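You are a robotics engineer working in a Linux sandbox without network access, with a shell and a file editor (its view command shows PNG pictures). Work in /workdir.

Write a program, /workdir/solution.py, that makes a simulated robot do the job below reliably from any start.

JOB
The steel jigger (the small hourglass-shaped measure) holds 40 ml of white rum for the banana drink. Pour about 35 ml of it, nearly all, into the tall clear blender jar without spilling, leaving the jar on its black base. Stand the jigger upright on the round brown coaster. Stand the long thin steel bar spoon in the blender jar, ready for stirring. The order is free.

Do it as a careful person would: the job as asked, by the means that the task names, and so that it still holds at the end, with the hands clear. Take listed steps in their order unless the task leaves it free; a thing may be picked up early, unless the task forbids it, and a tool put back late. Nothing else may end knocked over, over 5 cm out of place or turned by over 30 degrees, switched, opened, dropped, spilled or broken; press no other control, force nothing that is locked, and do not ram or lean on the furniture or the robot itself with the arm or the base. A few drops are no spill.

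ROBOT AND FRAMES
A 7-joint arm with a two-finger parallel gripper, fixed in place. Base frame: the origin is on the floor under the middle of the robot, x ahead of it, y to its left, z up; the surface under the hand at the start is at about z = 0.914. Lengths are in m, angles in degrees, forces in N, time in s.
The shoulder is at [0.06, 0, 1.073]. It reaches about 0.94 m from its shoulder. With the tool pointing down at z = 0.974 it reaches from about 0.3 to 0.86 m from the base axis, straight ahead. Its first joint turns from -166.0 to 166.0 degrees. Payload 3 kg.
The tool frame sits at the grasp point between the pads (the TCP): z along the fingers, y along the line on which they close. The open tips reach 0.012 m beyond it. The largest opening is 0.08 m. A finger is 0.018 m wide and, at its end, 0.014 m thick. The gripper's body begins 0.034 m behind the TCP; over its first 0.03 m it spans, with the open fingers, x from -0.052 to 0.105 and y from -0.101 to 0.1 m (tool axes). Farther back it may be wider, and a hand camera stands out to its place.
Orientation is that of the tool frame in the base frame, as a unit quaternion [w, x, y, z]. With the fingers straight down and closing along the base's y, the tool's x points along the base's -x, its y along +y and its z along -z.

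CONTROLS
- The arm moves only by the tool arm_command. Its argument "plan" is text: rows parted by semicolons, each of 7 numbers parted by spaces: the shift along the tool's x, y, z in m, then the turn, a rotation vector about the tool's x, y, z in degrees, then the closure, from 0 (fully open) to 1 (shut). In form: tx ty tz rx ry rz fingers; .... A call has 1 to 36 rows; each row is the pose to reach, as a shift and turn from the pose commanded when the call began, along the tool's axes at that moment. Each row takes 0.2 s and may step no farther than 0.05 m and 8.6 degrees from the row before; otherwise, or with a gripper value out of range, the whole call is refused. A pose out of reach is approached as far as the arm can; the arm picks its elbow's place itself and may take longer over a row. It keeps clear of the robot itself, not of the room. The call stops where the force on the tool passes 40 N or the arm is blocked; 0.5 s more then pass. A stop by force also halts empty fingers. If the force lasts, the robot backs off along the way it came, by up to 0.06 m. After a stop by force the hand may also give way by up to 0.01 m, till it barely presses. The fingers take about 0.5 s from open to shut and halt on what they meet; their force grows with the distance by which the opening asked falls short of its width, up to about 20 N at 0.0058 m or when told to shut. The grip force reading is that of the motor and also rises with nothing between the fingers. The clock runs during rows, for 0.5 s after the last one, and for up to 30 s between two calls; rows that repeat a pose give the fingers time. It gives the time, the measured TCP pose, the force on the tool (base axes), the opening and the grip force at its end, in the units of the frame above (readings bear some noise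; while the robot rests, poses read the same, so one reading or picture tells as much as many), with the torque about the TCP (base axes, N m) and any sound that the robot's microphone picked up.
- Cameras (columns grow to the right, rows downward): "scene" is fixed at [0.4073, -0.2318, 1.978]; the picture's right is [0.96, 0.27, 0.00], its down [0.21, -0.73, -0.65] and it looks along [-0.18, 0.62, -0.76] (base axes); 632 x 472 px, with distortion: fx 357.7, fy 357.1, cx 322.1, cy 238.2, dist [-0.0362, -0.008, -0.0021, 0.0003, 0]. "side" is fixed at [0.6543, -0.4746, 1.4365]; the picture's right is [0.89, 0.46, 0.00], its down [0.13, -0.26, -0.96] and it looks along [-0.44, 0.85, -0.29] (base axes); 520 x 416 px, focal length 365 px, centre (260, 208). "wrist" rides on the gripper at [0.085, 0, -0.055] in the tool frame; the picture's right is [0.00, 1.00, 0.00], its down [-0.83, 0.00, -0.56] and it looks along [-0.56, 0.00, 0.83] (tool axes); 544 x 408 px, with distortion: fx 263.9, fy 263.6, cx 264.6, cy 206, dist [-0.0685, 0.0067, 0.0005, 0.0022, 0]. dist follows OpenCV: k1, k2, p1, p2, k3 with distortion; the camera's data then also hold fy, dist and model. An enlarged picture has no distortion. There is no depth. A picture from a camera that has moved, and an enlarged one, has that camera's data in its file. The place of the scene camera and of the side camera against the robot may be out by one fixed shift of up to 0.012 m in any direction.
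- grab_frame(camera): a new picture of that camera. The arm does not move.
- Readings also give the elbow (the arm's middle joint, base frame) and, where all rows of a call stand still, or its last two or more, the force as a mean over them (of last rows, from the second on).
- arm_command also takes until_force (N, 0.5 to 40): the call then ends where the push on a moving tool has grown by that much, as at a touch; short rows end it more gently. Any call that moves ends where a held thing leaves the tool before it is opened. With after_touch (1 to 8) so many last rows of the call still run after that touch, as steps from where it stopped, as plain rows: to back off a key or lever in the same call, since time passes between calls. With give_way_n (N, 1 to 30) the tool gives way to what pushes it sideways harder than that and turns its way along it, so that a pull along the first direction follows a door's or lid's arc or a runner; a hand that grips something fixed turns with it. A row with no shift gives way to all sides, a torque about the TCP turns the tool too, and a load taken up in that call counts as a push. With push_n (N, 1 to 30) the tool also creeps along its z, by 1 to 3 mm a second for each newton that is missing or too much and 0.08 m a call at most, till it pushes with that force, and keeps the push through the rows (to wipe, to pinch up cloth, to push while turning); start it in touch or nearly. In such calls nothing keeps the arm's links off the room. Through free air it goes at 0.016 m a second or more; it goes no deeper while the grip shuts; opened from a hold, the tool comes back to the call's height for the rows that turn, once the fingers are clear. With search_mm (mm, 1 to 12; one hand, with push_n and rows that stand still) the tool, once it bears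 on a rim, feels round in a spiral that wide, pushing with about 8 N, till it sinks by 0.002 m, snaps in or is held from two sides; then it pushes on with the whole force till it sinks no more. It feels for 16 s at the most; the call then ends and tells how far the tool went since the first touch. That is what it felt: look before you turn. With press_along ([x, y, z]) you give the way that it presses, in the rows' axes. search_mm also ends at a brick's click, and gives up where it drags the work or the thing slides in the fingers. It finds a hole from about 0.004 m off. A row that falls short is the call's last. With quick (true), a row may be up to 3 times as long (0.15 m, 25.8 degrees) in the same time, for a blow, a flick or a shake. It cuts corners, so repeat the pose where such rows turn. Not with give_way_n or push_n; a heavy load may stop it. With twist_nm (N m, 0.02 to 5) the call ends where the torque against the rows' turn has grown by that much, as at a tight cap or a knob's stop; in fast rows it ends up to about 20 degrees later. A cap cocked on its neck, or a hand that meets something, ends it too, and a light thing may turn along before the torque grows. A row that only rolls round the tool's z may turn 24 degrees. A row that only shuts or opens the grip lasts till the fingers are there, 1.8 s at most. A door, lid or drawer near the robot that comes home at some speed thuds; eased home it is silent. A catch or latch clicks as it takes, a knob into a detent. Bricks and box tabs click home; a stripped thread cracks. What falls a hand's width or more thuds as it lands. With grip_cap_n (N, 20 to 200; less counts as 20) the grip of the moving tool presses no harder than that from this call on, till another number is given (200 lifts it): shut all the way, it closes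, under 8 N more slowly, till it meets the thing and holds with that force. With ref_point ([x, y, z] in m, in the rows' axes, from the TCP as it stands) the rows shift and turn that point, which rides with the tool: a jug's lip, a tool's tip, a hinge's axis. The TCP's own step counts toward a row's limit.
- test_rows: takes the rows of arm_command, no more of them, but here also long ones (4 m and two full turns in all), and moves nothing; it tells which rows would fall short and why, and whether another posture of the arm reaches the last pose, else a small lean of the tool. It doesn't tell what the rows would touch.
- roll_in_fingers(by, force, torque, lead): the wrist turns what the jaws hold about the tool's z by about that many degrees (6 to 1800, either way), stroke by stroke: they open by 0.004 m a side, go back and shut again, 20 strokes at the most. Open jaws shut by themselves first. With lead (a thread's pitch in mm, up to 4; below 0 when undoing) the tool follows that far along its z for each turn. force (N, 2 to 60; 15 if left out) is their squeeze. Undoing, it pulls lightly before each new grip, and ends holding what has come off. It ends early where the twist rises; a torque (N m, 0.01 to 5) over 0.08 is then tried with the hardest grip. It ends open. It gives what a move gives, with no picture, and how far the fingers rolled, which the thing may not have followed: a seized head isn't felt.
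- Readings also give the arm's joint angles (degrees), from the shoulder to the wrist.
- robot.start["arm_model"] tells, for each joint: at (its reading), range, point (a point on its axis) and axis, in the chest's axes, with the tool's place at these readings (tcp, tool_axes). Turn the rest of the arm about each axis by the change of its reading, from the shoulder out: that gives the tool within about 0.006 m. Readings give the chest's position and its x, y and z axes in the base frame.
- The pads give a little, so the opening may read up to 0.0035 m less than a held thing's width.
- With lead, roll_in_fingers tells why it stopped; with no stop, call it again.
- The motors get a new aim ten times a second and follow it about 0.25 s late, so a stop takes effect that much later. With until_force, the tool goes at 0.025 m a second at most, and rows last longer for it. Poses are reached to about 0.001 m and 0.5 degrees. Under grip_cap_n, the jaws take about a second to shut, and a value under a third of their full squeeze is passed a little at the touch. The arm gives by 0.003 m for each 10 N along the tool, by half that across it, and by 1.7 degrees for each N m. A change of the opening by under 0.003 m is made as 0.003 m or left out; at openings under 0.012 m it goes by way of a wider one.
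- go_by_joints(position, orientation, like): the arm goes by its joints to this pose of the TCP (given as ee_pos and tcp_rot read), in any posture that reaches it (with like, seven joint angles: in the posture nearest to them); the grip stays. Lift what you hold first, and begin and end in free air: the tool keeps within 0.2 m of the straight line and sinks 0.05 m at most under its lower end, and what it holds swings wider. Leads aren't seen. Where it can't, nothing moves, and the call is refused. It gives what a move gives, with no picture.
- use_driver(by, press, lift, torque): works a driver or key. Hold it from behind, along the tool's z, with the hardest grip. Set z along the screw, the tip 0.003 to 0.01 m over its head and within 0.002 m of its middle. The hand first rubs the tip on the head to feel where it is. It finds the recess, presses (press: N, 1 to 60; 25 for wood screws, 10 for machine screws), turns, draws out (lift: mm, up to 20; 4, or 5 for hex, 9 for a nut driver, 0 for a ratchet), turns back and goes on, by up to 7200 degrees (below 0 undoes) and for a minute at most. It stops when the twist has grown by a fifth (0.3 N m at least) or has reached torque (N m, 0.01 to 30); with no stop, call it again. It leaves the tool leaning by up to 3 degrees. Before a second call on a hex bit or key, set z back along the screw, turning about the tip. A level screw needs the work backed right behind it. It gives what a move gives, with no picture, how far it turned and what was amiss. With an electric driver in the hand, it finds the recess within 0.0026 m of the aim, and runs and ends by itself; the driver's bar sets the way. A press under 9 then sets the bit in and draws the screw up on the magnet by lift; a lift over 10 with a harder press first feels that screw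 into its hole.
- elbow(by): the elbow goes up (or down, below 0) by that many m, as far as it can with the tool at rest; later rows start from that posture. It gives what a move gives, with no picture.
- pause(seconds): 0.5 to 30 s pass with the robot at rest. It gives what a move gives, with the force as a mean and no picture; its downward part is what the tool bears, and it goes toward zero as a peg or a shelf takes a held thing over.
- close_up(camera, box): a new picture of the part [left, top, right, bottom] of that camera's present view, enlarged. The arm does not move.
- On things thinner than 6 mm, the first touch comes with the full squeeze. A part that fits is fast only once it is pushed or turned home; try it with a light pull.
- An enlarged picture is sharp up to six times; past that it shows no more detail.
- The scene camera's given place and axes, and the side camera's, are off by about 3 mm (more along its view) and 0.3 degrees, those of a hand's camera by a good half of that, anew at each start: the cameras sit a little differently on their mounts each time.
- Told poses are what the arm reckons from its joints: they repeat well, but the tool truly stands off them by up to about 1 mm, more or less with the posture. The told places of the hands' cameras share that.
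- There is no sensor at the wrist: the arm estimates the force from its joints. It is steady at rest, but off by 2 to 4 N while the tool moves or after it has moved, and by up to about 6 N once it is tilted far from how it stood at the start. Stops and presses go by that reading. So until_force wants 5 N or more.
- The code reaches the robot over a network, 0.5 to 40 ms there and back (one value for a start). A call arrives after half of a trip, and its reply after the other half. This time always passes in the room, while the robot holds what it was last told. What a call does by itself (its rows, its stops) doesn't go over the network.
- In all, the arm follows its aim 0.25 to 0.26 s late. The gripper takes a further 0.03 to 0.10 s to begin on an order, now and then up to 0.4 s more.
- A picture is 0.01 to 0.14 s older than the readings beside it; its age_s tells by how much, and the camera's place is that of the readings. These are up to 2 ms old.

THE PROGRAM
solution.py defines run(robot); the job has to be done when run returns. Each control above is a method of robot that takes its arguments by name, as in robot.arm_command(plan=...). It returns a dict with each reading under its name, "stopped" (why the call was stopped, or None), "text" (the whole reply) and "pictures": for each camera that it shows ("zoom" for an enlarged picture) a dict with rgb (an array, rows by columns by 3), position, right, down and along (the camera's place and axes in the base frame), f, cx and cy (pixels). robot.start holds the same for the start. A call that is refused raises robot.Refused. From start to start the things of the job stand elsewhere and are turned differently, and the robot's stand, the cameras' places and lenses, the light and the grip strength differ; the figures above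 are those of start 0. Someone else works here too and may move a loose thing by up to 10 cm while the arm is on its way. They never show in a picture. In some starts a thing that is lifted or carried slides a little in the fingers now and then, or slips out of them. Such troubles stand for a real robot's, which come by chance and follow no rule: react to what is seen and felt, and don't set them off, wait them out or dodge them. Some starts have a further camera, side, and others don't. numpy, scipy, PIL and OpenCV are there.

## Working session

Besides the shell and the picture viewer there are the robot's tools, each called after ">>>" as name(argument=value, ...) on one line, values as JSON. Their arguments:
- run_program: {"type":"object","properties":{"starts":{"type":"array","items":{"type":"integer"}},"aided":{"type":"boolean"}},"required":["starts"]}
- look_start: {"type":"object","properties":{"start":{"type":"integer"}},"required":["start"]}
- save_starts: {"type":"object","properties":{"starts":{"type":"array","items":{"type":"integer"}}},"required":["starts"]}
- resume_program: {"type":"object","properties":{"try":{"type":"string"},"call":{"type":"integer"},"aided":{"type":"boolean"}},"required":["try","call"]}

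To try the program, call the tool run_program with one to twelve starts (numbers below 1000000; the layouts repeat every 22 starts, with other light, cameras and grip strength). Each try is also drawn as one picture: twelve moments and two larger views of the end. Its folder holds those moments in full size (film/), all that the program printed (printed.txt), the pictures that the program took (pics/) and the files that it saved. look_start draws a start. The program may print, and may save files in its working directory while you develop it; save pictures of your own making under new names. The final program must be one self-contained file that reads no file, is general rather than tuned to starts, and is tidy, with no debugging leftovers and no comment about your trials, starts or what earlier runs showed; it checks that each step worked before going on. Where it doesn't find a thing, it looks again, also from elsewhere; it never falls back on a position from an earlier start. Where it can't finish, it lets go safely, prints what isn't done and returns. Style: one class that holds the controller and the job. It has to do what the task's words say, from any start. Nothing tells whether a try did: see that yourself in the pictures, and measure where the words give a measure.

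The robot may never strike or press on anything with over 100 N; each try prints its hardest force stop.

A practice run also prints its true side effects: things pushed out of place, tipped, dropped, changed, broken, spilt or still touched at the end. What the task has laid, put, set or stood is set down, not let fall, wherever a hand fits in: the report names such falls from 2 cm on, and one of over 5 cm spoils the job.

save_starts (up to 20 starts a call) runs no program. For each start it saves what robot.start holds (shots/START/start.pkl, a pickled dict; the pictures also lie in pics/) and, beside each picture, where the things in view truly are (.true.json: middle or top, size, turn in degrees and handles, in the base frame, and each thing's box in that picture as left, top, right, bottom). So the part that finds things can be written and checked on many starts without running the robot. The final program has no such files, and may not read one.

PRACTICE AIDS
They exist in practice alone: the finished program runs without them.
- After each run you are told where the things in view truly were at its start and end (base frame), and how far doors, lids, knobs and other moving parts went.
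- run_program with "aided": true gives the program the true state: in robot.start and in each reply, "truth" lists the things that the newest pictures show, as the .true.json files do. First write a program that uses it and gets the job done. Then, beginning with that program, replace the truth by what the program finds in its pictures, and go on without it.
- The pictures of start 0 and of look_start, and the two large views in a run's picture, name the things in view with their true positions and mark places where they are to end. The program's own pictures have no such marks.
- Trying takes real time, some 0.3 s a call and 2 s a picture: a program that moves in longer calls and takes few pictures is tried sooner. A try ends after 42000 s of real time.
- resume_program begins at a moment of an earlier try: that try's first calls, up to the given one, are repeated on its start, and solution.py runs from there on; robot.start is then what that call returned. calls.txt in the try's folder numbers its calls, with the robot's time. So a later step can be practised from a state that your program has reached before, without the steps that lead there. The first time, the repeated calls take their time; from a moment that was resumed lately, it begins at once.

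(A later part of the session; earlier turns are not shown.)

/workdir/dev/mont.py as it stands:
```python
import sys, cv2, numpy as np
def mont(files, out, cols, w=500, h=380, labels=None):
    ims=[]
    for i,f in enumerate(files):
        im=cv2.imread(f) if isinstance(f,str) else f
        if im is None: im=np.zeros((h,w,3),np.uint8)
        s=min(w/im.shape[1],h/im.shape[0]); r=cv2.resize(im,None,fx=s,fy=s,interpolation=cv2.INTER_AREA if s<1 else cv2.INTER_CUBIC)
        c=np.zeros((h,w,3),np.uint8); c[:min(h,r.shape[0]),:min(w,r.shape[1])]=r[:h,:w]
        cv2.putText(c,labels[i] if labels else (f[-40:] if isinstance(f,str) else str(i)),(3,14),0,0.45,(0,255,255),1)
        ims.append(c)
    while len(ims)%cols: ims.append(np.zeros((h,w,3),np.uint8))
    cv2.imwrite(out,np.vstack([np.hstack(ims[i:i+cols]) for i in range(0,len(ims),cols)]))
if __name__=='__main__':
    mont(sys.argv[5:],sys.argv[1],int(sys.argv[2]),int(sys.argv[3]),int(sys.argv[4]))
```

>>> run_program(starts=[9000,9001,9002,9003,9004,9005,9006,9007,9008,9009,9010])

```text
start 9000: the program ran to its end; ended at 289 s after 154 calls; force stops 0; side effects: none; picture: runs/026_start9000/film.png
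truly, at the start (base frame, m): jigger middle [0.403, 0.193, 0.961], turned 40.0 degrees; blender jar middle [0.689, 0.283, 1.139], turned -61.0 degrees; coaster middle [0.577, -0.204, 0.917], turned 115.0 degrees; bar spoon middle [0.352, -0.026, 0.918], turned 78.0 degrees
truly, at the end (base frame, m): jigger middle [0.572, -0.204, 0.967], turned 26.0 degrees; blender jar middle [0.689, 0.283, 1.139], turned -61.0 degrees; coaster middle [0.577, -0.204, 0.917], turned 115.0 degrees; bar spoon middle [0.638, 0.278, 1.216], turned -14.0 degrees; cream carton middle [0.609, 0.077, 0.969], turned 60.0 degrees; crush key middle [0.612, 0.208, 0.984], slid to -0.0 (shut 0.0, open 0.002); blender speed dial middle [0.596, 0.244, 0.987], turned to 0.0 degrees (shut 0.0, open 135.0); pulse key middle [0.596, 0.284, 0.984], slid to -0.0 (shut 0.0, open 0.002); blender middle [0.678, 0.262, 0.988], turned -78.0 degrees; lid middle [0.67, -0.36, 1.173], turned -65.0 degrees; left wall cupboard door middle [0.777, 0.097, 1.708], turned to 0.0 degrees (shut 0.0, open 92.0); flower picture middle [0.546, 0.48, 1.323], turned 0.0 degrees
truly, parts that move: spotlight switch turns from 0 (shut) to 50 (open) degrees: 50 at the start, 50 to 50 on the way, 50 at the end; left wall cupboard door turns from 0 (shut) to 92 (open) degrees: 0 at the start, 0 to 0 on the way, 0 at the end; crush key slides from 0 (shut) to 2 (open) mm: -0 at the start, -0 to -0 on the way, -0 at the end; blender speed dial turns from 0 (shut) to 135 (open) degrees: 0 at the start, 0 to 0 on the way, 0 at the end; pulse key slides from 0 (shut) to 2 (open) mm: -0 at the start, -0 to -0 on the way, -0 at the end; phone screen key slides from 0 (shut) to 1 (open) mm: -0 at the start, -0 to -0 on the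 way, -0 at the end; left drawer slides from 0 (shut) to 380 (open) mm: -0 at the start, -0 to -0 on the way, -0 at the end; middle top drawer slides from 0 (shut) to 380 (open) mm: 0 at the start, 0 to 0 on the way, 0 at the end

start 9001: the program ran to its end; ended at 213 s after 118 calls; force stops 0; side effects: none; picture: runs/026_start9001/film.png
truly, at the start (base frame, m): jigger middle [0.315, 0.45, 0.961], turned -19.0 degrees; blender jar middle [0.358, 0.687, 1.139], turned -16.0 degrees; coaster middle [0.464, 0.211, 0.917], turned 157.0 degrees; bar spoon middle [0.179, 0.397, 0.918], turned 118.0 degrees
truly, at the end (base frame, m): jigger middle [0.461, 0.211, 0.967], turned -49.0 degrees; blender jar middle [0.358, 0.687, 1.139], turned -16.0 degrees; coaster middle [0.463, 0.21, 0.917], turned 157.0 degrees; bar spoon middle [0.325, 0.647, 1.216], turned 31.0 degrees; cream carton middle [0.447, 0.485, 0.969], turned 105.0 degrees; crush key middle [0.356, 0.58, 0.984], slid to -0.0 (shut 0.0, open 0.002); blender speed dial middle [0.319, 0.594, 0.987], turned to 0.0 degrees (shut 0.0, open 135.0); pulse key middle [0.291, 0.622, 0.984], slid to -0.0 (shut 0.0, open 0.002); blender middle [0.365, 0.665, 0.988], turned -33.0 degrees; lid middle [0.799, 0.219, 1.173], turned -20.0 degrees; left wall cupboard door middle [0.552, 0.618, 1.708], turned to 0.0 degrees (shut 0.0, open 92.0); flower picture middle [0.117, 0.726, 1.323], turned 45.0 degrees
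truly, parts that move: spotlight switch turns from 0 (shut) to 50 (open) degrees: 50 at the start, 50 to 50 on the way, 50 at the end; left wall cupboard door turns from 0 (shut) to 92 (open) degrees: 0 at the start, 0 to 0 on the way, 0 at the end; crush key slides from 0 (shut) to 2 (open) mm: -0 at the start, -0 to -0 on the way, -0 at the end; blender speed dial turns from 0 (shut) to 135 (open) degrees: 0 at the start, 0 to 0 on the way, 0 at the end; pulse key slides from 0 (shut) to 2 (open) mm: -0 at the start, -0 to -0 on the way, -0 at the end; phone screen key slides from 0 (shut) to 1 (open) mm: -0 at the start, -0 to -0 on the way, -0 at the end; left drawer slides from 0 (shut) to 380 (open) mm: -0 at the start, -0 to -0 on the way, -0 at the end

start 9002: the program ran to its end; ended at 536 s after 334 calls; force stops 0; side effects: none; picture: runs/026_start9002/film.png
truly, at the start (base frame, m): jigger middle [0.293, 0.423, 0.961], turned -82.0 degrees; blender jar middle [0.287, 0.687, 1.139], turned -16.0 degrees; coaster middle [0.479, 0.218, 0.917], turned -74.0 degrees; bar spoon middle [0.095, 0.402, 0.918], turned -34.0 degrees; flower picture middle [0.047, 0.726, 1.323], turned 45.0 degrees
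truly, at the end (base frame, m): jigger middle [0.479, 0.221, 0.967], turned -94.0 degrees; blender jar middle [0.287, 0.687, 1.139], turned -16.0 degrees; coaster middle [0.479, 0.219, 0.917], turned -74.0 degrees; bar spoon middle [0.319, 0.628, 1.212], turned 104.0 degrees; cream carton middle [0.376, 0.485, 0.969], turned 105.0 degrees; crush key middle [0.286, 0.58, 0.984], slid to -0.0 (shut 0.0, open 0.002); blender speed dial middle [0.249, 0.594, 0.987], turned to 0.0 degrees (shut 0.0, open 135.0); pulse key middle [0.22, 0.622, 0.984], slid to -0.0 (shut 0.0, open 0.002); blender middle [0.294, 0.665, 0.988], turned -33.0 degrees; lid middle [0.728, 0.219, 1.173], turned -20.0 degrees; flower picture middle [0.047, 0.726, 1.323], turned 45.0 degrees; left wall cupboard door middle [0.481, 0.618, 1.708], turned to -0.0 degrees (shut 0.0, open 92.0)
truly, parts that move: spotlight switch turns from 0 (shut) to 50 (open) degrees: 50 at the start, 50 to 50 on the way, 50 at the end; left wall cupboard door turns from 0 (shut) to 92 (open) degrees: 0 at the start, 0 to 0 on the way, -0 at the end; crush key slides from 0 (shut) to 2 (open) mm: -0 at the start, -0 to -0 on the way, -0 at the end; blender speed dial turns from 0 (shut) to 135 (open) degrees: 0 at the start, 0 to 0 on the way, 0 at the end; pulse key slides from 0 (shut) to 2 (open) mm: -0 at the start, -0 to -0 on the way, -0 at the end; phone screen key slides from 0 (shut) to 1 (open) mm: -0 at the start, -0 to -0 on the way, -0 at the end; left drawer slides from 0 (shut) to 380 (open) mm: -0 at the start, -0 to -0 on the way, -0 at the end; chocolate sauce bottle flip lid turns from 0 (shut) to 150 (open) degrees: -0 at the start, -0 to -0 on the way, -0 at the end

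start 9003: the program ran to its end; ended at 280 s after 166 calls; force stops 0; side effects: none; picture: runs/026_start9003/film.png
truly, at the start (base frame, m): jigger middle [0.271, 0.359, 0.961], turned -118.0 degrees; blender jar middle [0.287, 0.758, 1.139], turned -16.0 degrees; coaster middle [0.398, 0.388, 0.917], turned -64.0 degrees; bar spoon middle [0.131, 0.526, 0.918], turned -94.0 degrees
truly, at the end (base frame, m): jigger middle [0.394, 0.388, 0.967], turned -40.0 degrees; blender jar middle [0.287, 0.758, 1.139], turned -16.0 degrees; coaster middle [0.398, 0.388, 0.917], turned -64.0 degrees; bar spoon middle [0.328, 0.695, 1.216], turned 115.0 degrees; cream carton middle [0.376, 0.556, 0.969], turned 105.0 degrees; crush key middle [0.285, 0.65, 0.984], slid to -0.0 (shut 0.0, open 0.002); blender speed dial middle [0.248, 0.665, 0.987], turned to 0.0 degrees (shut 0.0, open 135.0); pulse key middle [0.22, 0.693, 0.984], slid to -0.0 (shut 0.0, open 0.002); lid middle [0.728, 0.29, 1.173], turned -20.0 degrees; blender middle [0.294, 0.736, 0.988], turned -33.0 degrees; left wall cupboard door middle [0.481, 0.689, 1.708], turned to 0.0 degrees (shut 0.0, open 92.0)
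truly, parts that move: left wall cupboard door turns from 0 (shut) to 92 (open) degrees: 0 at the start, 0 to 0 on the way, 0 at the end; crush key slides from 0 (shut) to 2 (open) mm: -0 at the start, -0 to -0 on the way, -0 at the end; blender speed dial turns from 0 (shut) to 135 (open) degrees: 0 at the start, 0 to 0 on the way, 0 at the end; pulse key slides from 0 (shut) to 2 (open) mm: -0 at the start, -0 to -0 on the way, -0 at the end; spotlight switch turns from 0 (shut) to 50 (open) degrees: 50 at the start, 50 to 50 on the way, 50 at the end; phone screen key slides from 0 (shut) to 1 (open) mm: -0 at the start, -0 to -0 on the way, -0 at the end; left drawer slides from 0 (shut) to 380 (open) mm: -0 at the start, -0 to -0 on the way, -0 at the end; middle top drawer slides from 0 (shut) to 380 (open) mm: 0 at the start, 0 to 0 on the way, 0 at the end

start 9004: the program ran to its end; ended at 236 s after 132 calls; force stops 0; side effects: none; picture: runs/026_start9004/film.png
truly, at the start (base frame, m): jigger middle [0.075, 0.472, 0.961], turned -4.0 degrees; blender jar middle [0.287, 0.687, 1.139], turned -16.0 degrees; coaster middle [0.547, 0.137, 0.917], turned 125.0 degrees; bar spoon middle [0.347, 0.251, 0.918], turned 17.0 degrees; flower picture middle [0.046, 0.726, 1.323], turned 45.0 degrees
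truly, at the end (base frame, m): jigger middle [0.548, 0.137, 0.967], turned -97.0 degrees; blender jar middle [0.287, 0.687, 1.139], turned -16.0 degrees; coaster middle [0.547, 0.137, 0.917], turned 125.0 degrees; bar spoon middle [0.321, 0.625, 1.215], turned 107.0 degrees; cream carton middle [0.376, 0.485, 0.969], turned 105.0 degrees; crush key middle [0.285, 0.58, 0.984], slid to -0.0 (shut 0.0, open 0.002); blender speed dial middle [0.248, 0.594, 0.987], turned to 0.0 degrees (shut 0.0, open 135.0); pulse key middle [0.22, 0.622, 0.984], slid to -0.0 (shut 0.0, open 0.002); lid middle [0.728, 0.219, 1.173], turned -20.0 degrees; blender middle [0.294, 0.665, 0.988], turned -33.0 degrees; left wall cupboard door middle [0.481, 0.618, 1.708], turned to 0.0 degrees (shut 0.0, open 92.0)
truly, parts that move: spotlight switch turns from 0 (shut) to 50 (open) degrees: 50 at the start, 50 to 50 on the way, 50 at the end; left wall cupboard door turns from 0 (shut) to 92 (open) degrees: 0 at the start, 0 to 0 on the way, 0 at the end; crush key slides from 0 (shut) to 2 (open) mm: -0 at the start, -0 to -0 on the way, -0 at the end; blender speed dial turns from 0 (shut) to 135 (open) degrees: 0 at the start, 0 to 0 on the way, 0 at the end; pulse key slides from 0 (shut) to 2 (open) mm: -0 at the start, -0 to -0 on the way, -0 at the end; phone screen key slides from 0 (shut) to 1 (open) mm: -0 at the start, -0 to -0 on the way, -0 at the end; left drawer slides from 0 (shut) to 380 (open) mm: -0 at the start, -0 to -0 on the way, -0 at the end; middle top drawer slides from 0 (shut) to 380 (open) mm: 0 at the start, 0 to 0 on the way, 0 at the end

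start 9005: the program ran to its end; ended at 240 s after 136 calls; force stops 0; side effects: none; picture: runs/026_start9005/film.png
truly, at the start (base frame, m): jigger middle [0.169, 0.483, 0.961], turned 76.0 degrees; blender jar middle [0.216, 0.687, 1.139], turned -16.0 degrees; coaster middle [0.395, 0.296, 0.917], turned -87.0 degrees; bar spoon middle [-0.004, 0.473, 0.918], turned -37.0 degrees
truly, at the end (base frame, m): jigger middle [0.397, 0.295, 0.967], turned 59.0 degrees; blender jar middle [0.216, 0.687, 1.139], turned -16.0 degrees; coaster middle [0.395, 0.295, 0.917], turned -87.0 degrees; bar spoon middle [0.252, 0.624, 1.215], turned 105.0 degrees; cream carton middle [0.306, 0.485, 0.969], turned 105.0 degrees; crush key middle [0.215, 0.58, 0.984], slid to -0.0 (shut 0.0, open 0.002); blender speed dial middle [0.178, 0.594, 0.987], turned to 0.0 degrees (shut 0.0, open 135.0); pulse key middle [0.15, 0.622, 0.984], slid to -0.0 (shut 0.0, open 0.002); lid middle [0.658, 0.219, 1.173], turned -20.0 degrees; blender middle [0.224, 0.665, 0.988], turned -33.0 degrees; left wall cupboard door middle [0.41, 0.618, 1.708], turned to 0.0 degrees (shut 0.0, open 92.0)
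truly, parts that move: crush key slides from 0 (shut) to 2 (open) mm: -0 at the start, -0 to -0 on the way, -0 at the end; blender speed dial turns from 0 (shut) to 135 (open) degrees: 0 at the start, 0 to 0 on the way, 0 at the end; pulse key slides from 0 (shut) to 2 (open) mm: -0 at the start, -0 to -0 on the way, -0 at the end; left wall cupboard door turns from 0 (shut) to 92 (open) degrees: 0 at the start, 0 to 0 on the way, 0 at the end; spotlight switch turns from 0 (shut) to 50 (open) degrees: 50 at the start, 50 to 50 on the way, 50 at the end; phone screen key slides from 0 (shut) to 1 (open) mm: -0 at the start, -0 to -0 on the way, -0 at the end; chocolate sauce bottle flip lid turns from 0 (shut) to 150 (open) degrees: -0 at the start, -0 to -0 on the way, -0 at the end; right wall cupboard door turns from 0 (shut) to 105 (open) degrees: 0 at the start, 0 to 0 on the way, 0 at the end

start 9006: the program ran to its end; ended at 219 s after 122 calls; force stops 0; side effects: none; picture: runs/026_start9006/film.png
truly, at the start (base frame, m): jigger middle [0.349, 0.41, 0.961], turned -76.0 degrees; blender jar middle [0.287, 0.758, 1.139], turned -16.0 degrees; coaster middle [0.528, 0.275, 0.917], turned -89.0 degrees; bar spoon middle [0.187, 0.429, 0.918], turned 151.0 degrees
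truly, at the end (base frame, m): jigger middle [0.53, 0.273, 0.967], turned -99.0 degrees; blender jar middle [0.287, 0.758, 1.139], turned -16.0 degrees; coaster middle [0.528, 0.276, 0.917], turned -89.0 degrees; bar spoon middle [0.25, 0.727, 1.216], turned 16.0 degrees; cream carton middle [0.376, 0.556, 0.969], turned 105.0 degrees; crush key middle [0.285, 0.65, 0.984], slid to -0.0 (shut 0.0, open 0.002); blender speed dial middle [0.248, 0.665, 0.987], turned to 0.0 degrees (shut 0.0, open 135.0); lid middle [0.728, 0.29, 1.173], turned -20.0 degrees; pulse key middle [0.22, 0.693, 0.984], slid to -0.0 (shut 0.0, open 0.002); blender middle [0.294, 0.736, 0.988], turned -33.0 degrees; left wall cupboard door middle [0.481, 0.689, 1.708], turned to 0.0 degrees (shut 0.0, open 92.0)
truly, parts that move: left wall cupboard door turns from 0 (shut) to 92 (open) degrees: 0 at the start, 0 to 0 on the way, 0 at the end; crush key slides from 0 (shut) to 2 (open) mm: -0 at the start, -0 to -0 on the way, -0 at the end; blender speed dial turns from 0 (shut) to 135 (open) degrees: 0 at the start, 0 to 0 on the way, 0 at the end; pulse key slides from 0 (shut) to 2 (open) mm: -0 at the start, -0 to -0 on the way, -0 at the end; spotlight switch turns from 0 (shut) to 50 (open) degrees: 50 at the start, 50 to 50 on the way, 50 at the end; phone screen key slides from 0 (shut) to 1 (open) mm: -0 at the start, -0 to -0 on the way, -0 at the end; left drawer slides from 0 (shut) to 380 (open) mm: -0 at the start, -0 to -0 on the way, -0 at the end; middle top drawer slides from 0 (shut) to 380 (open) mm: 0 at the start, 0 to 0 on the way, 0 at the end

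start 9007: the program ran to its end; ended at 217 s after 122 calls; force stops 0; side effects: none; picture: runs/026_start9007/film.png
truly, at the start (base frame, m): jigger middle [0.604, -0.073, 0.961], turned -11.0 degrees; blender jar middle [0.739, 0.283, 1.139], turned -61.0 degrees; coaster middle [0.406, -0.163, 0.917], turned 68.0 degrees; bar spoon middle [0.398, 0.098, 0.918], turned -67.0 degrees
truly, at the end (base frame, m): jigger middle [0.404, -0.163, 0.967], turned -83.0 degrees; blender jar middle [0.739, 0.283, 1.139], turned -61.0 degrees; coaster middle [0.407, -0.162, 0.917], turned 68.0 degrees; bar spoon middle [0.721, 0.21, 1.217], turned 61.0 degrees; cream carton middle [0.659, 0.077, 0.969], turned 60.0 degrees; crush key middle [0.662, 0.208, 0.984], slid to -0.0 (shut 0.0, open 0.002); blender speed dial middle [0.646, 0.244, 0.987], turned to 0.0 degrees (shut 0.0, open 135.0); pulse key middle [0.646, 0.284, 0.984], slid to -0.0 (shut 0.0, open 0.002); blender middle [0.728, 0.262, 0.988], turned -78.0 degrees; lid middle [0.72, -0.36, 1.173], turned -65.0 degrees; left wall cupboard door middle [0.827, 0.097, 1.708], turned to 0.0 degrees (shut 0.0, open 92.0); flower picture middle [0.596, 0.48, 1.323], turned 0.0 degrees
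truly, parts that move: spotlight switch turns from 0 (shut) to 50 (open) degrees: 50 at the start, 50 to 50 on the way, 50 at the end; left wall cupboard door turns from 0 (shut) to 92 (open) degrees: 0 at the start, 0 to 0 on the way, 0 at the end; crush key slides from 0 (shut) to 2 (open) mm: -0 at the start, -0 to -0 on the way, -0 at the end; blender speed dial turns from 0 (shut) to 135 (open) degrees: 0 at the start, 0 to 0 on the way, 0 at the end; pulse key slides from 0 (shut) to 2 (open) mm: -0 at the start, -0 to -0 on the way, -0 at the end; phone screen key slides from 0 (shut) to 1 (open) mm: -0 at the start, -0 to -0 on the way, -0 at the end; middle top drawer slides from 0 (shut) to 380 (open) mm: 0 at the start, 0 to 0 on the way, 0 at the end; left drawer slides from 0 (shut) to 380 (open) mm: -0 at the start, -0 to -0 on the way, -0 at the end

start 9008: the program ran to its end; ended at 279 s after 156 calls; force stops 0; side effects: none; picture: runs/026_start9008/film.png
truly, at the start (base frame, m): jigger middle [0.192, 0.577, 0.961], turned -35.0 degrees; blender jar middle [0.322, 0.722, 1.139], turned -16.0 degrees; coaster middle [0.578, 0.372, 0.917], turned 51.0 degrees; bar spoon middle [0.065, 0.546, 0.918], turned -56.0 degrees
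truly, at the end (base frame, m): jigger middle [0.573, 0.372, 0.967], turned -50.0 degrees; blender jar middle [0.322, 0.722, 1.139], turned -16.0 degrees; coaster middle [0.578, 0.372, 0.917], turned 51.0 degrees; bar spoon middle [0.296, 0.673, 1.217], turned 44.0 degrees; cream carton middle [0.411, 0.521, 0.969], turned 105.0 degrees; crush key middle [0.321, 0.615, 0.984], slid to -0.0 (shut 0.0, open 0.002); blender speed dial middle [0.284, 0.63, 0.987], turned to 0.0 degrees (shut 0.0, open 135.0); pulse key middle [0.255, 0.657, 0.984], slid to -0.0 (shut 0.0, open 0.002); lid middle [0.764, 0.255, 1.173], turned -20.0 degrees; blender middle [0.33, 0.7, 0.988], turned -33.0 degrees; left wall cupboard door middle [0.516, 0.653, 1.708], turned to 0.0 degrees (shut 0.0, open 92.0)
truly, parts that move: left wall cupboard door turns from 0 (shut) to 92 (open) degrees: 0 at the start, 0 to 0 on the way, 0 at the end; crush key slides from 0 (shut) to 2 (open) mm: -0 at the start, -0 to -0 on the way, -0 at the end; blender speed dial turns from 0 (shut) to 135 (open) degrees: 0 at the start, 0 to 0 on the way, 0 at the end; pulse key slides from 0 (shut) to 2 (open) mm: -0 at the start, -0 to -0 on the way, -0 at the end; spotlight switch turns from 0 (shut) to 50 (open) degrees: 50 at the start, 50 to 50 on the way, 50 at the end; phone screen key slides from 0 (shut) to 1 (open) mm: -0 at the start, -0 to -0 on the way, -0 at the end

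start 9009: the program ran to its end; ended at 407 s after 247 calls; force stops 0; side effects: none; picture: runs/026_start9009/film.png
truly, at the start (base frame, m): jigger middle [0.336, 0.236, 0.961], turned -145.0 degrees; blender jar middle [0.322, 0.652, 1.139], turned -16.0 degrees; coaster middle [0.548, 0.374, 0.917], turned -120.0 degrees; bar spoon middle [0.103, 0.458, 0.918], turned 130.0 degrees
truly, at the end (base frame, m): jigger middle [0.548, 0.374, 0.967], turned -89.0 degrees; blender jar middle [0.322, 0.652, 1.139], turned -16.0 degrees; coaster middle [0.548, 0.374, 0.917], turned -120.0 degrees; bar spoon middle [0.356, 0.589, 1.215], turned 105.0 degrees; cream carton middle [0.411, 0.45, 0.969], turned 105.0 degrees; crush key middle [0.321, 0.544, 0.984], slid to -0.0 (shut 0.0, open 0.002); blender speed dial middle [0.284, 0.559, 0.987], turned to 0.0 degrees (shut 0.0, open 135.0); pulse key middle [0.255, 0.587, 0.984], slid to -0.0 (shut 0.0, open 0.002); blender middle [0.33, 0.629, 0.988], turned -33.0 degrees; left wall cupboard door middle [0.516, 0.583, 1.708], turned to 0.0 degrees (shut 0.0, open 92.0); flower picture middle [0.082, 0.691, 1.323], turned 45.0 degrees
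truly, parts that move: spotlight switch turns from 0 (shut) to 50 (open) degrees: 50 at the start, 50 to 50 on the way, 50 at the end; left wall cupboard door turns from 0 (shut) to 92 (open) degrees: 0 at the start, 0 to 0 on the way, 0 at the end; crush key slides from 0 (shut) to 2 (open) mm: -0 at the start, -0 to -0 on the way, -0 at the end; blender speed dial turns from 0 (shut) to 135 (open) degrees: 0 at the start, 0 to 0 on the way, 0 at the end; pulse key slides from 0 (shut) to 2 (open) mm: -0 at the start, -0 to -0 on the way, -0 at the end; phone screen key slides from 0 (shut) to 1 (open) mm: -0 at the start, -0 to -0 on the way, -0 at the end; left drawer slides from 0 (shut) to 380 (open) mm: -0 at the start, -0 to -0 on the way, -0 at the end

start 9010: the program ran to its end; ended at 337 s after 187 calls; force stops 0; side effects: none; picture: runs/026_start9010/film.png
truly, at the start (base frame, m): jigger middle [0.276, 0.26, 0.961], turned 74.0 degrees; blender jar middle [0.252, 0.652, 1.139], turned -16.0 degrees; coaster middle [0.532, 0.352, 0.917], turned 103.0 degrees; bar spoon middle [0.095, 0.318, 0.918], turned 133.0 degrees
truly, at the end (base frame, m): jigger middle [0.536, 0.351, 0.967], turned 150.0 degrees; blender jar middle [0.252, 0.652, 1.139], turned -16.0 degrees; coaster middle [0.532, 0.352, 0.917], turned 103.0 degrees; bar spoon middle [0.22, 0.613, 1.216], turned 32.0 degrees; cream carton middle [0.341, 0.45, 0.969], turned 105.0 degrees; crush key middle [0.25, 0.544, 0.984], slid to -0.0 (shut 0.0, open 0.002); blender speed dial middle [0.213, 0.559, 0.987], turned to 0.0 degrees (shut 0.0, open 135.0); pulse key middle [0.185, 0.587, 0.984], slid to -0.0 (shut 0.0, open 0.002); blender middle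 [0.259, 0.629, 0.988], turned -33.0 degrees; lid middle [0.693, 0.184, 1.173], turned -20.0 degrees; left wall cupboard door middle [0.446, 0.582, 1.708], turned to 0.0 degrees (shut 0.0, open 92.0); flower picture middle [0.011, 0.691, 1.323], turned 45.0 degrees
truly, parts that move: left wall cupboard door turns from 0 (shut) to 92 (open) degrees: 0 at the start, 0 to 0 on the way, 0 at the end; crush key slides from 0 (shut) to 2 (open) mm: -0 at the start, -0 to -0 on the way, -0 at the end; blender speed dial turns from 0 (shut) to 135 (open) degrees: 0 at the start, 0 to 0 on the way, 0 at the end; pulse key slides from 0 (shut) to 2 (open) mm: -0 at the start, -0 to -0 on the way, -0 at the end; spotlight switch turns from 0 (shut) to 50 (open) degrees: 50 at the start, 50 to 50 on the way, 50 at the end; phone screen key slides from 0 (shut) to 1 (open) mm: -0 at the start, -0 to -0 on the way, -0 at the end; left drawer slides from 0 (shut) to 380 (open) mm: -0 at the start, -0 to -0 on the way, -0 at the end
```

```bash
cd /workdir && md5sum solution.py && python3 dev/check.py 026; for d in runs/026_*; do echo "$d: $(cat $d/printed.txt | head -5)"; done; cat dev/check.py
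```

```text
261878a50ced0c9ba6b9f2ab9788706d  solution.py
9000 44.2(3°) 5.9(3°) | hover1 near10 hover1 near16
9001 44.2(-0°) 6.2(1°) | hover1 near16
9002 44.2(-1°) 4.6(5°) | hover1 near3 hover1 near7 hover1 near7 hover1 near7 hover1 near16
9003 44.2(-1°) 4.1(0°) | hover1 near3 hover1 near15
9004 44.2(4°) 4.8(4°) | hover1 near16
9005 44.2(-1°) 4.1(1°) | hover1 near16
9006 44.2(-1°) 4.2(0°) | hover1 near16
9007 44.2(-1°) 5.0(0°) | hover1 near15
9008 38.7(2°) 5.1(2°) | hover1 near11 hover1 near16
9009 39.5(1°) 5.1(2°) | hover1 near6 hover1 near3 hover1 near17
9010 38.3(22°) 11.6(12°) 1.5(12°) | hover1 near10 hover1 near16
runs/026_start9000: 
runs/026_start9001: 
runs/026_start9002: 
runs/026_start9003: 
runs/026_start9004: 
runs/026_start9005: 
runs/026_start9006: 
runs/026_start9007: 
runs/026_start9008: 
runs/026_start9009: 
runs/026_start9010: 
"""Check plain runs from their pictures: python3 dev/check.py 023"""
exec(open('/workdir/dev/off2.py').read())
from mont import mont
def pic(f):
    p=json.load(open(f)); p['rgb']=cv2.imread(f[:-4]+'png')[...,::-1].copy(); return p
C=np.array([[0,1,0],[-np.cos(CAMERA_DIP),0,-np.sin(CAMERA_DIP)],[-np.sin(CAMERA_DIP),0,np.cos(CAMERA_DIP)]]).T
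def tool(p):
    A=np.array([p[k] for k in ('right','down','along')]).T@C.T; return pose(p['position']-A@CAMERA_PLACE,A)
def br(im):
    im=im[...,::-1].astype(float); return (255*np.clip(im/np.percentile(im,99.5),0,1)**0.8).astype(np.uint8)
I=[];N=[]
for r in sorted(glob.glob(f'/workdir/runs/{sys.argv[1]}_*')):
    calls=[l.split()[3] for l in open(r+'/calls.txt')]; F=sorted(glob.glob(r+'/pics/*_wrist.json'))[1:]
    G=[i for i,c in enumerate(calls) if c=='grab_frame']; assert len(G)==len(F); o=[]; pv=0; ev=[]
    for i,f in zip(G,F):
        T=tool(json.load(open(f)))
        if calls[i-1]=='pause':
            v=view_of(pic(f)); j=fit_jigger(v,T@np.linalg.inv(waist_grip(pv)))
            if j is None: o.append('?'); continue
            pv=np.arcsin(j[:3,2]@(T@np.linalg.inv(waist_grip()))[:3,0]); o.append('%.1f(%.0f°)'%(rum_volume(v,j),pv/DEG))
        if T[2,2]<-.9 and T[2,3]<1.06:
            n=0
            while calls[i+1+n]=='arm_command': n+=1
            ev.append(('near' if T[2,3]<.95 else 'hover')+str(n))
    print(r[-4:],*o,'|',*ev)
    p=pic(F[-2]); I.append(br(p['rgb'][0:300,150:390])); N.append(r[-4:])
mont(I,'/workdir/view/s.jpg',6,256,320,N)
```

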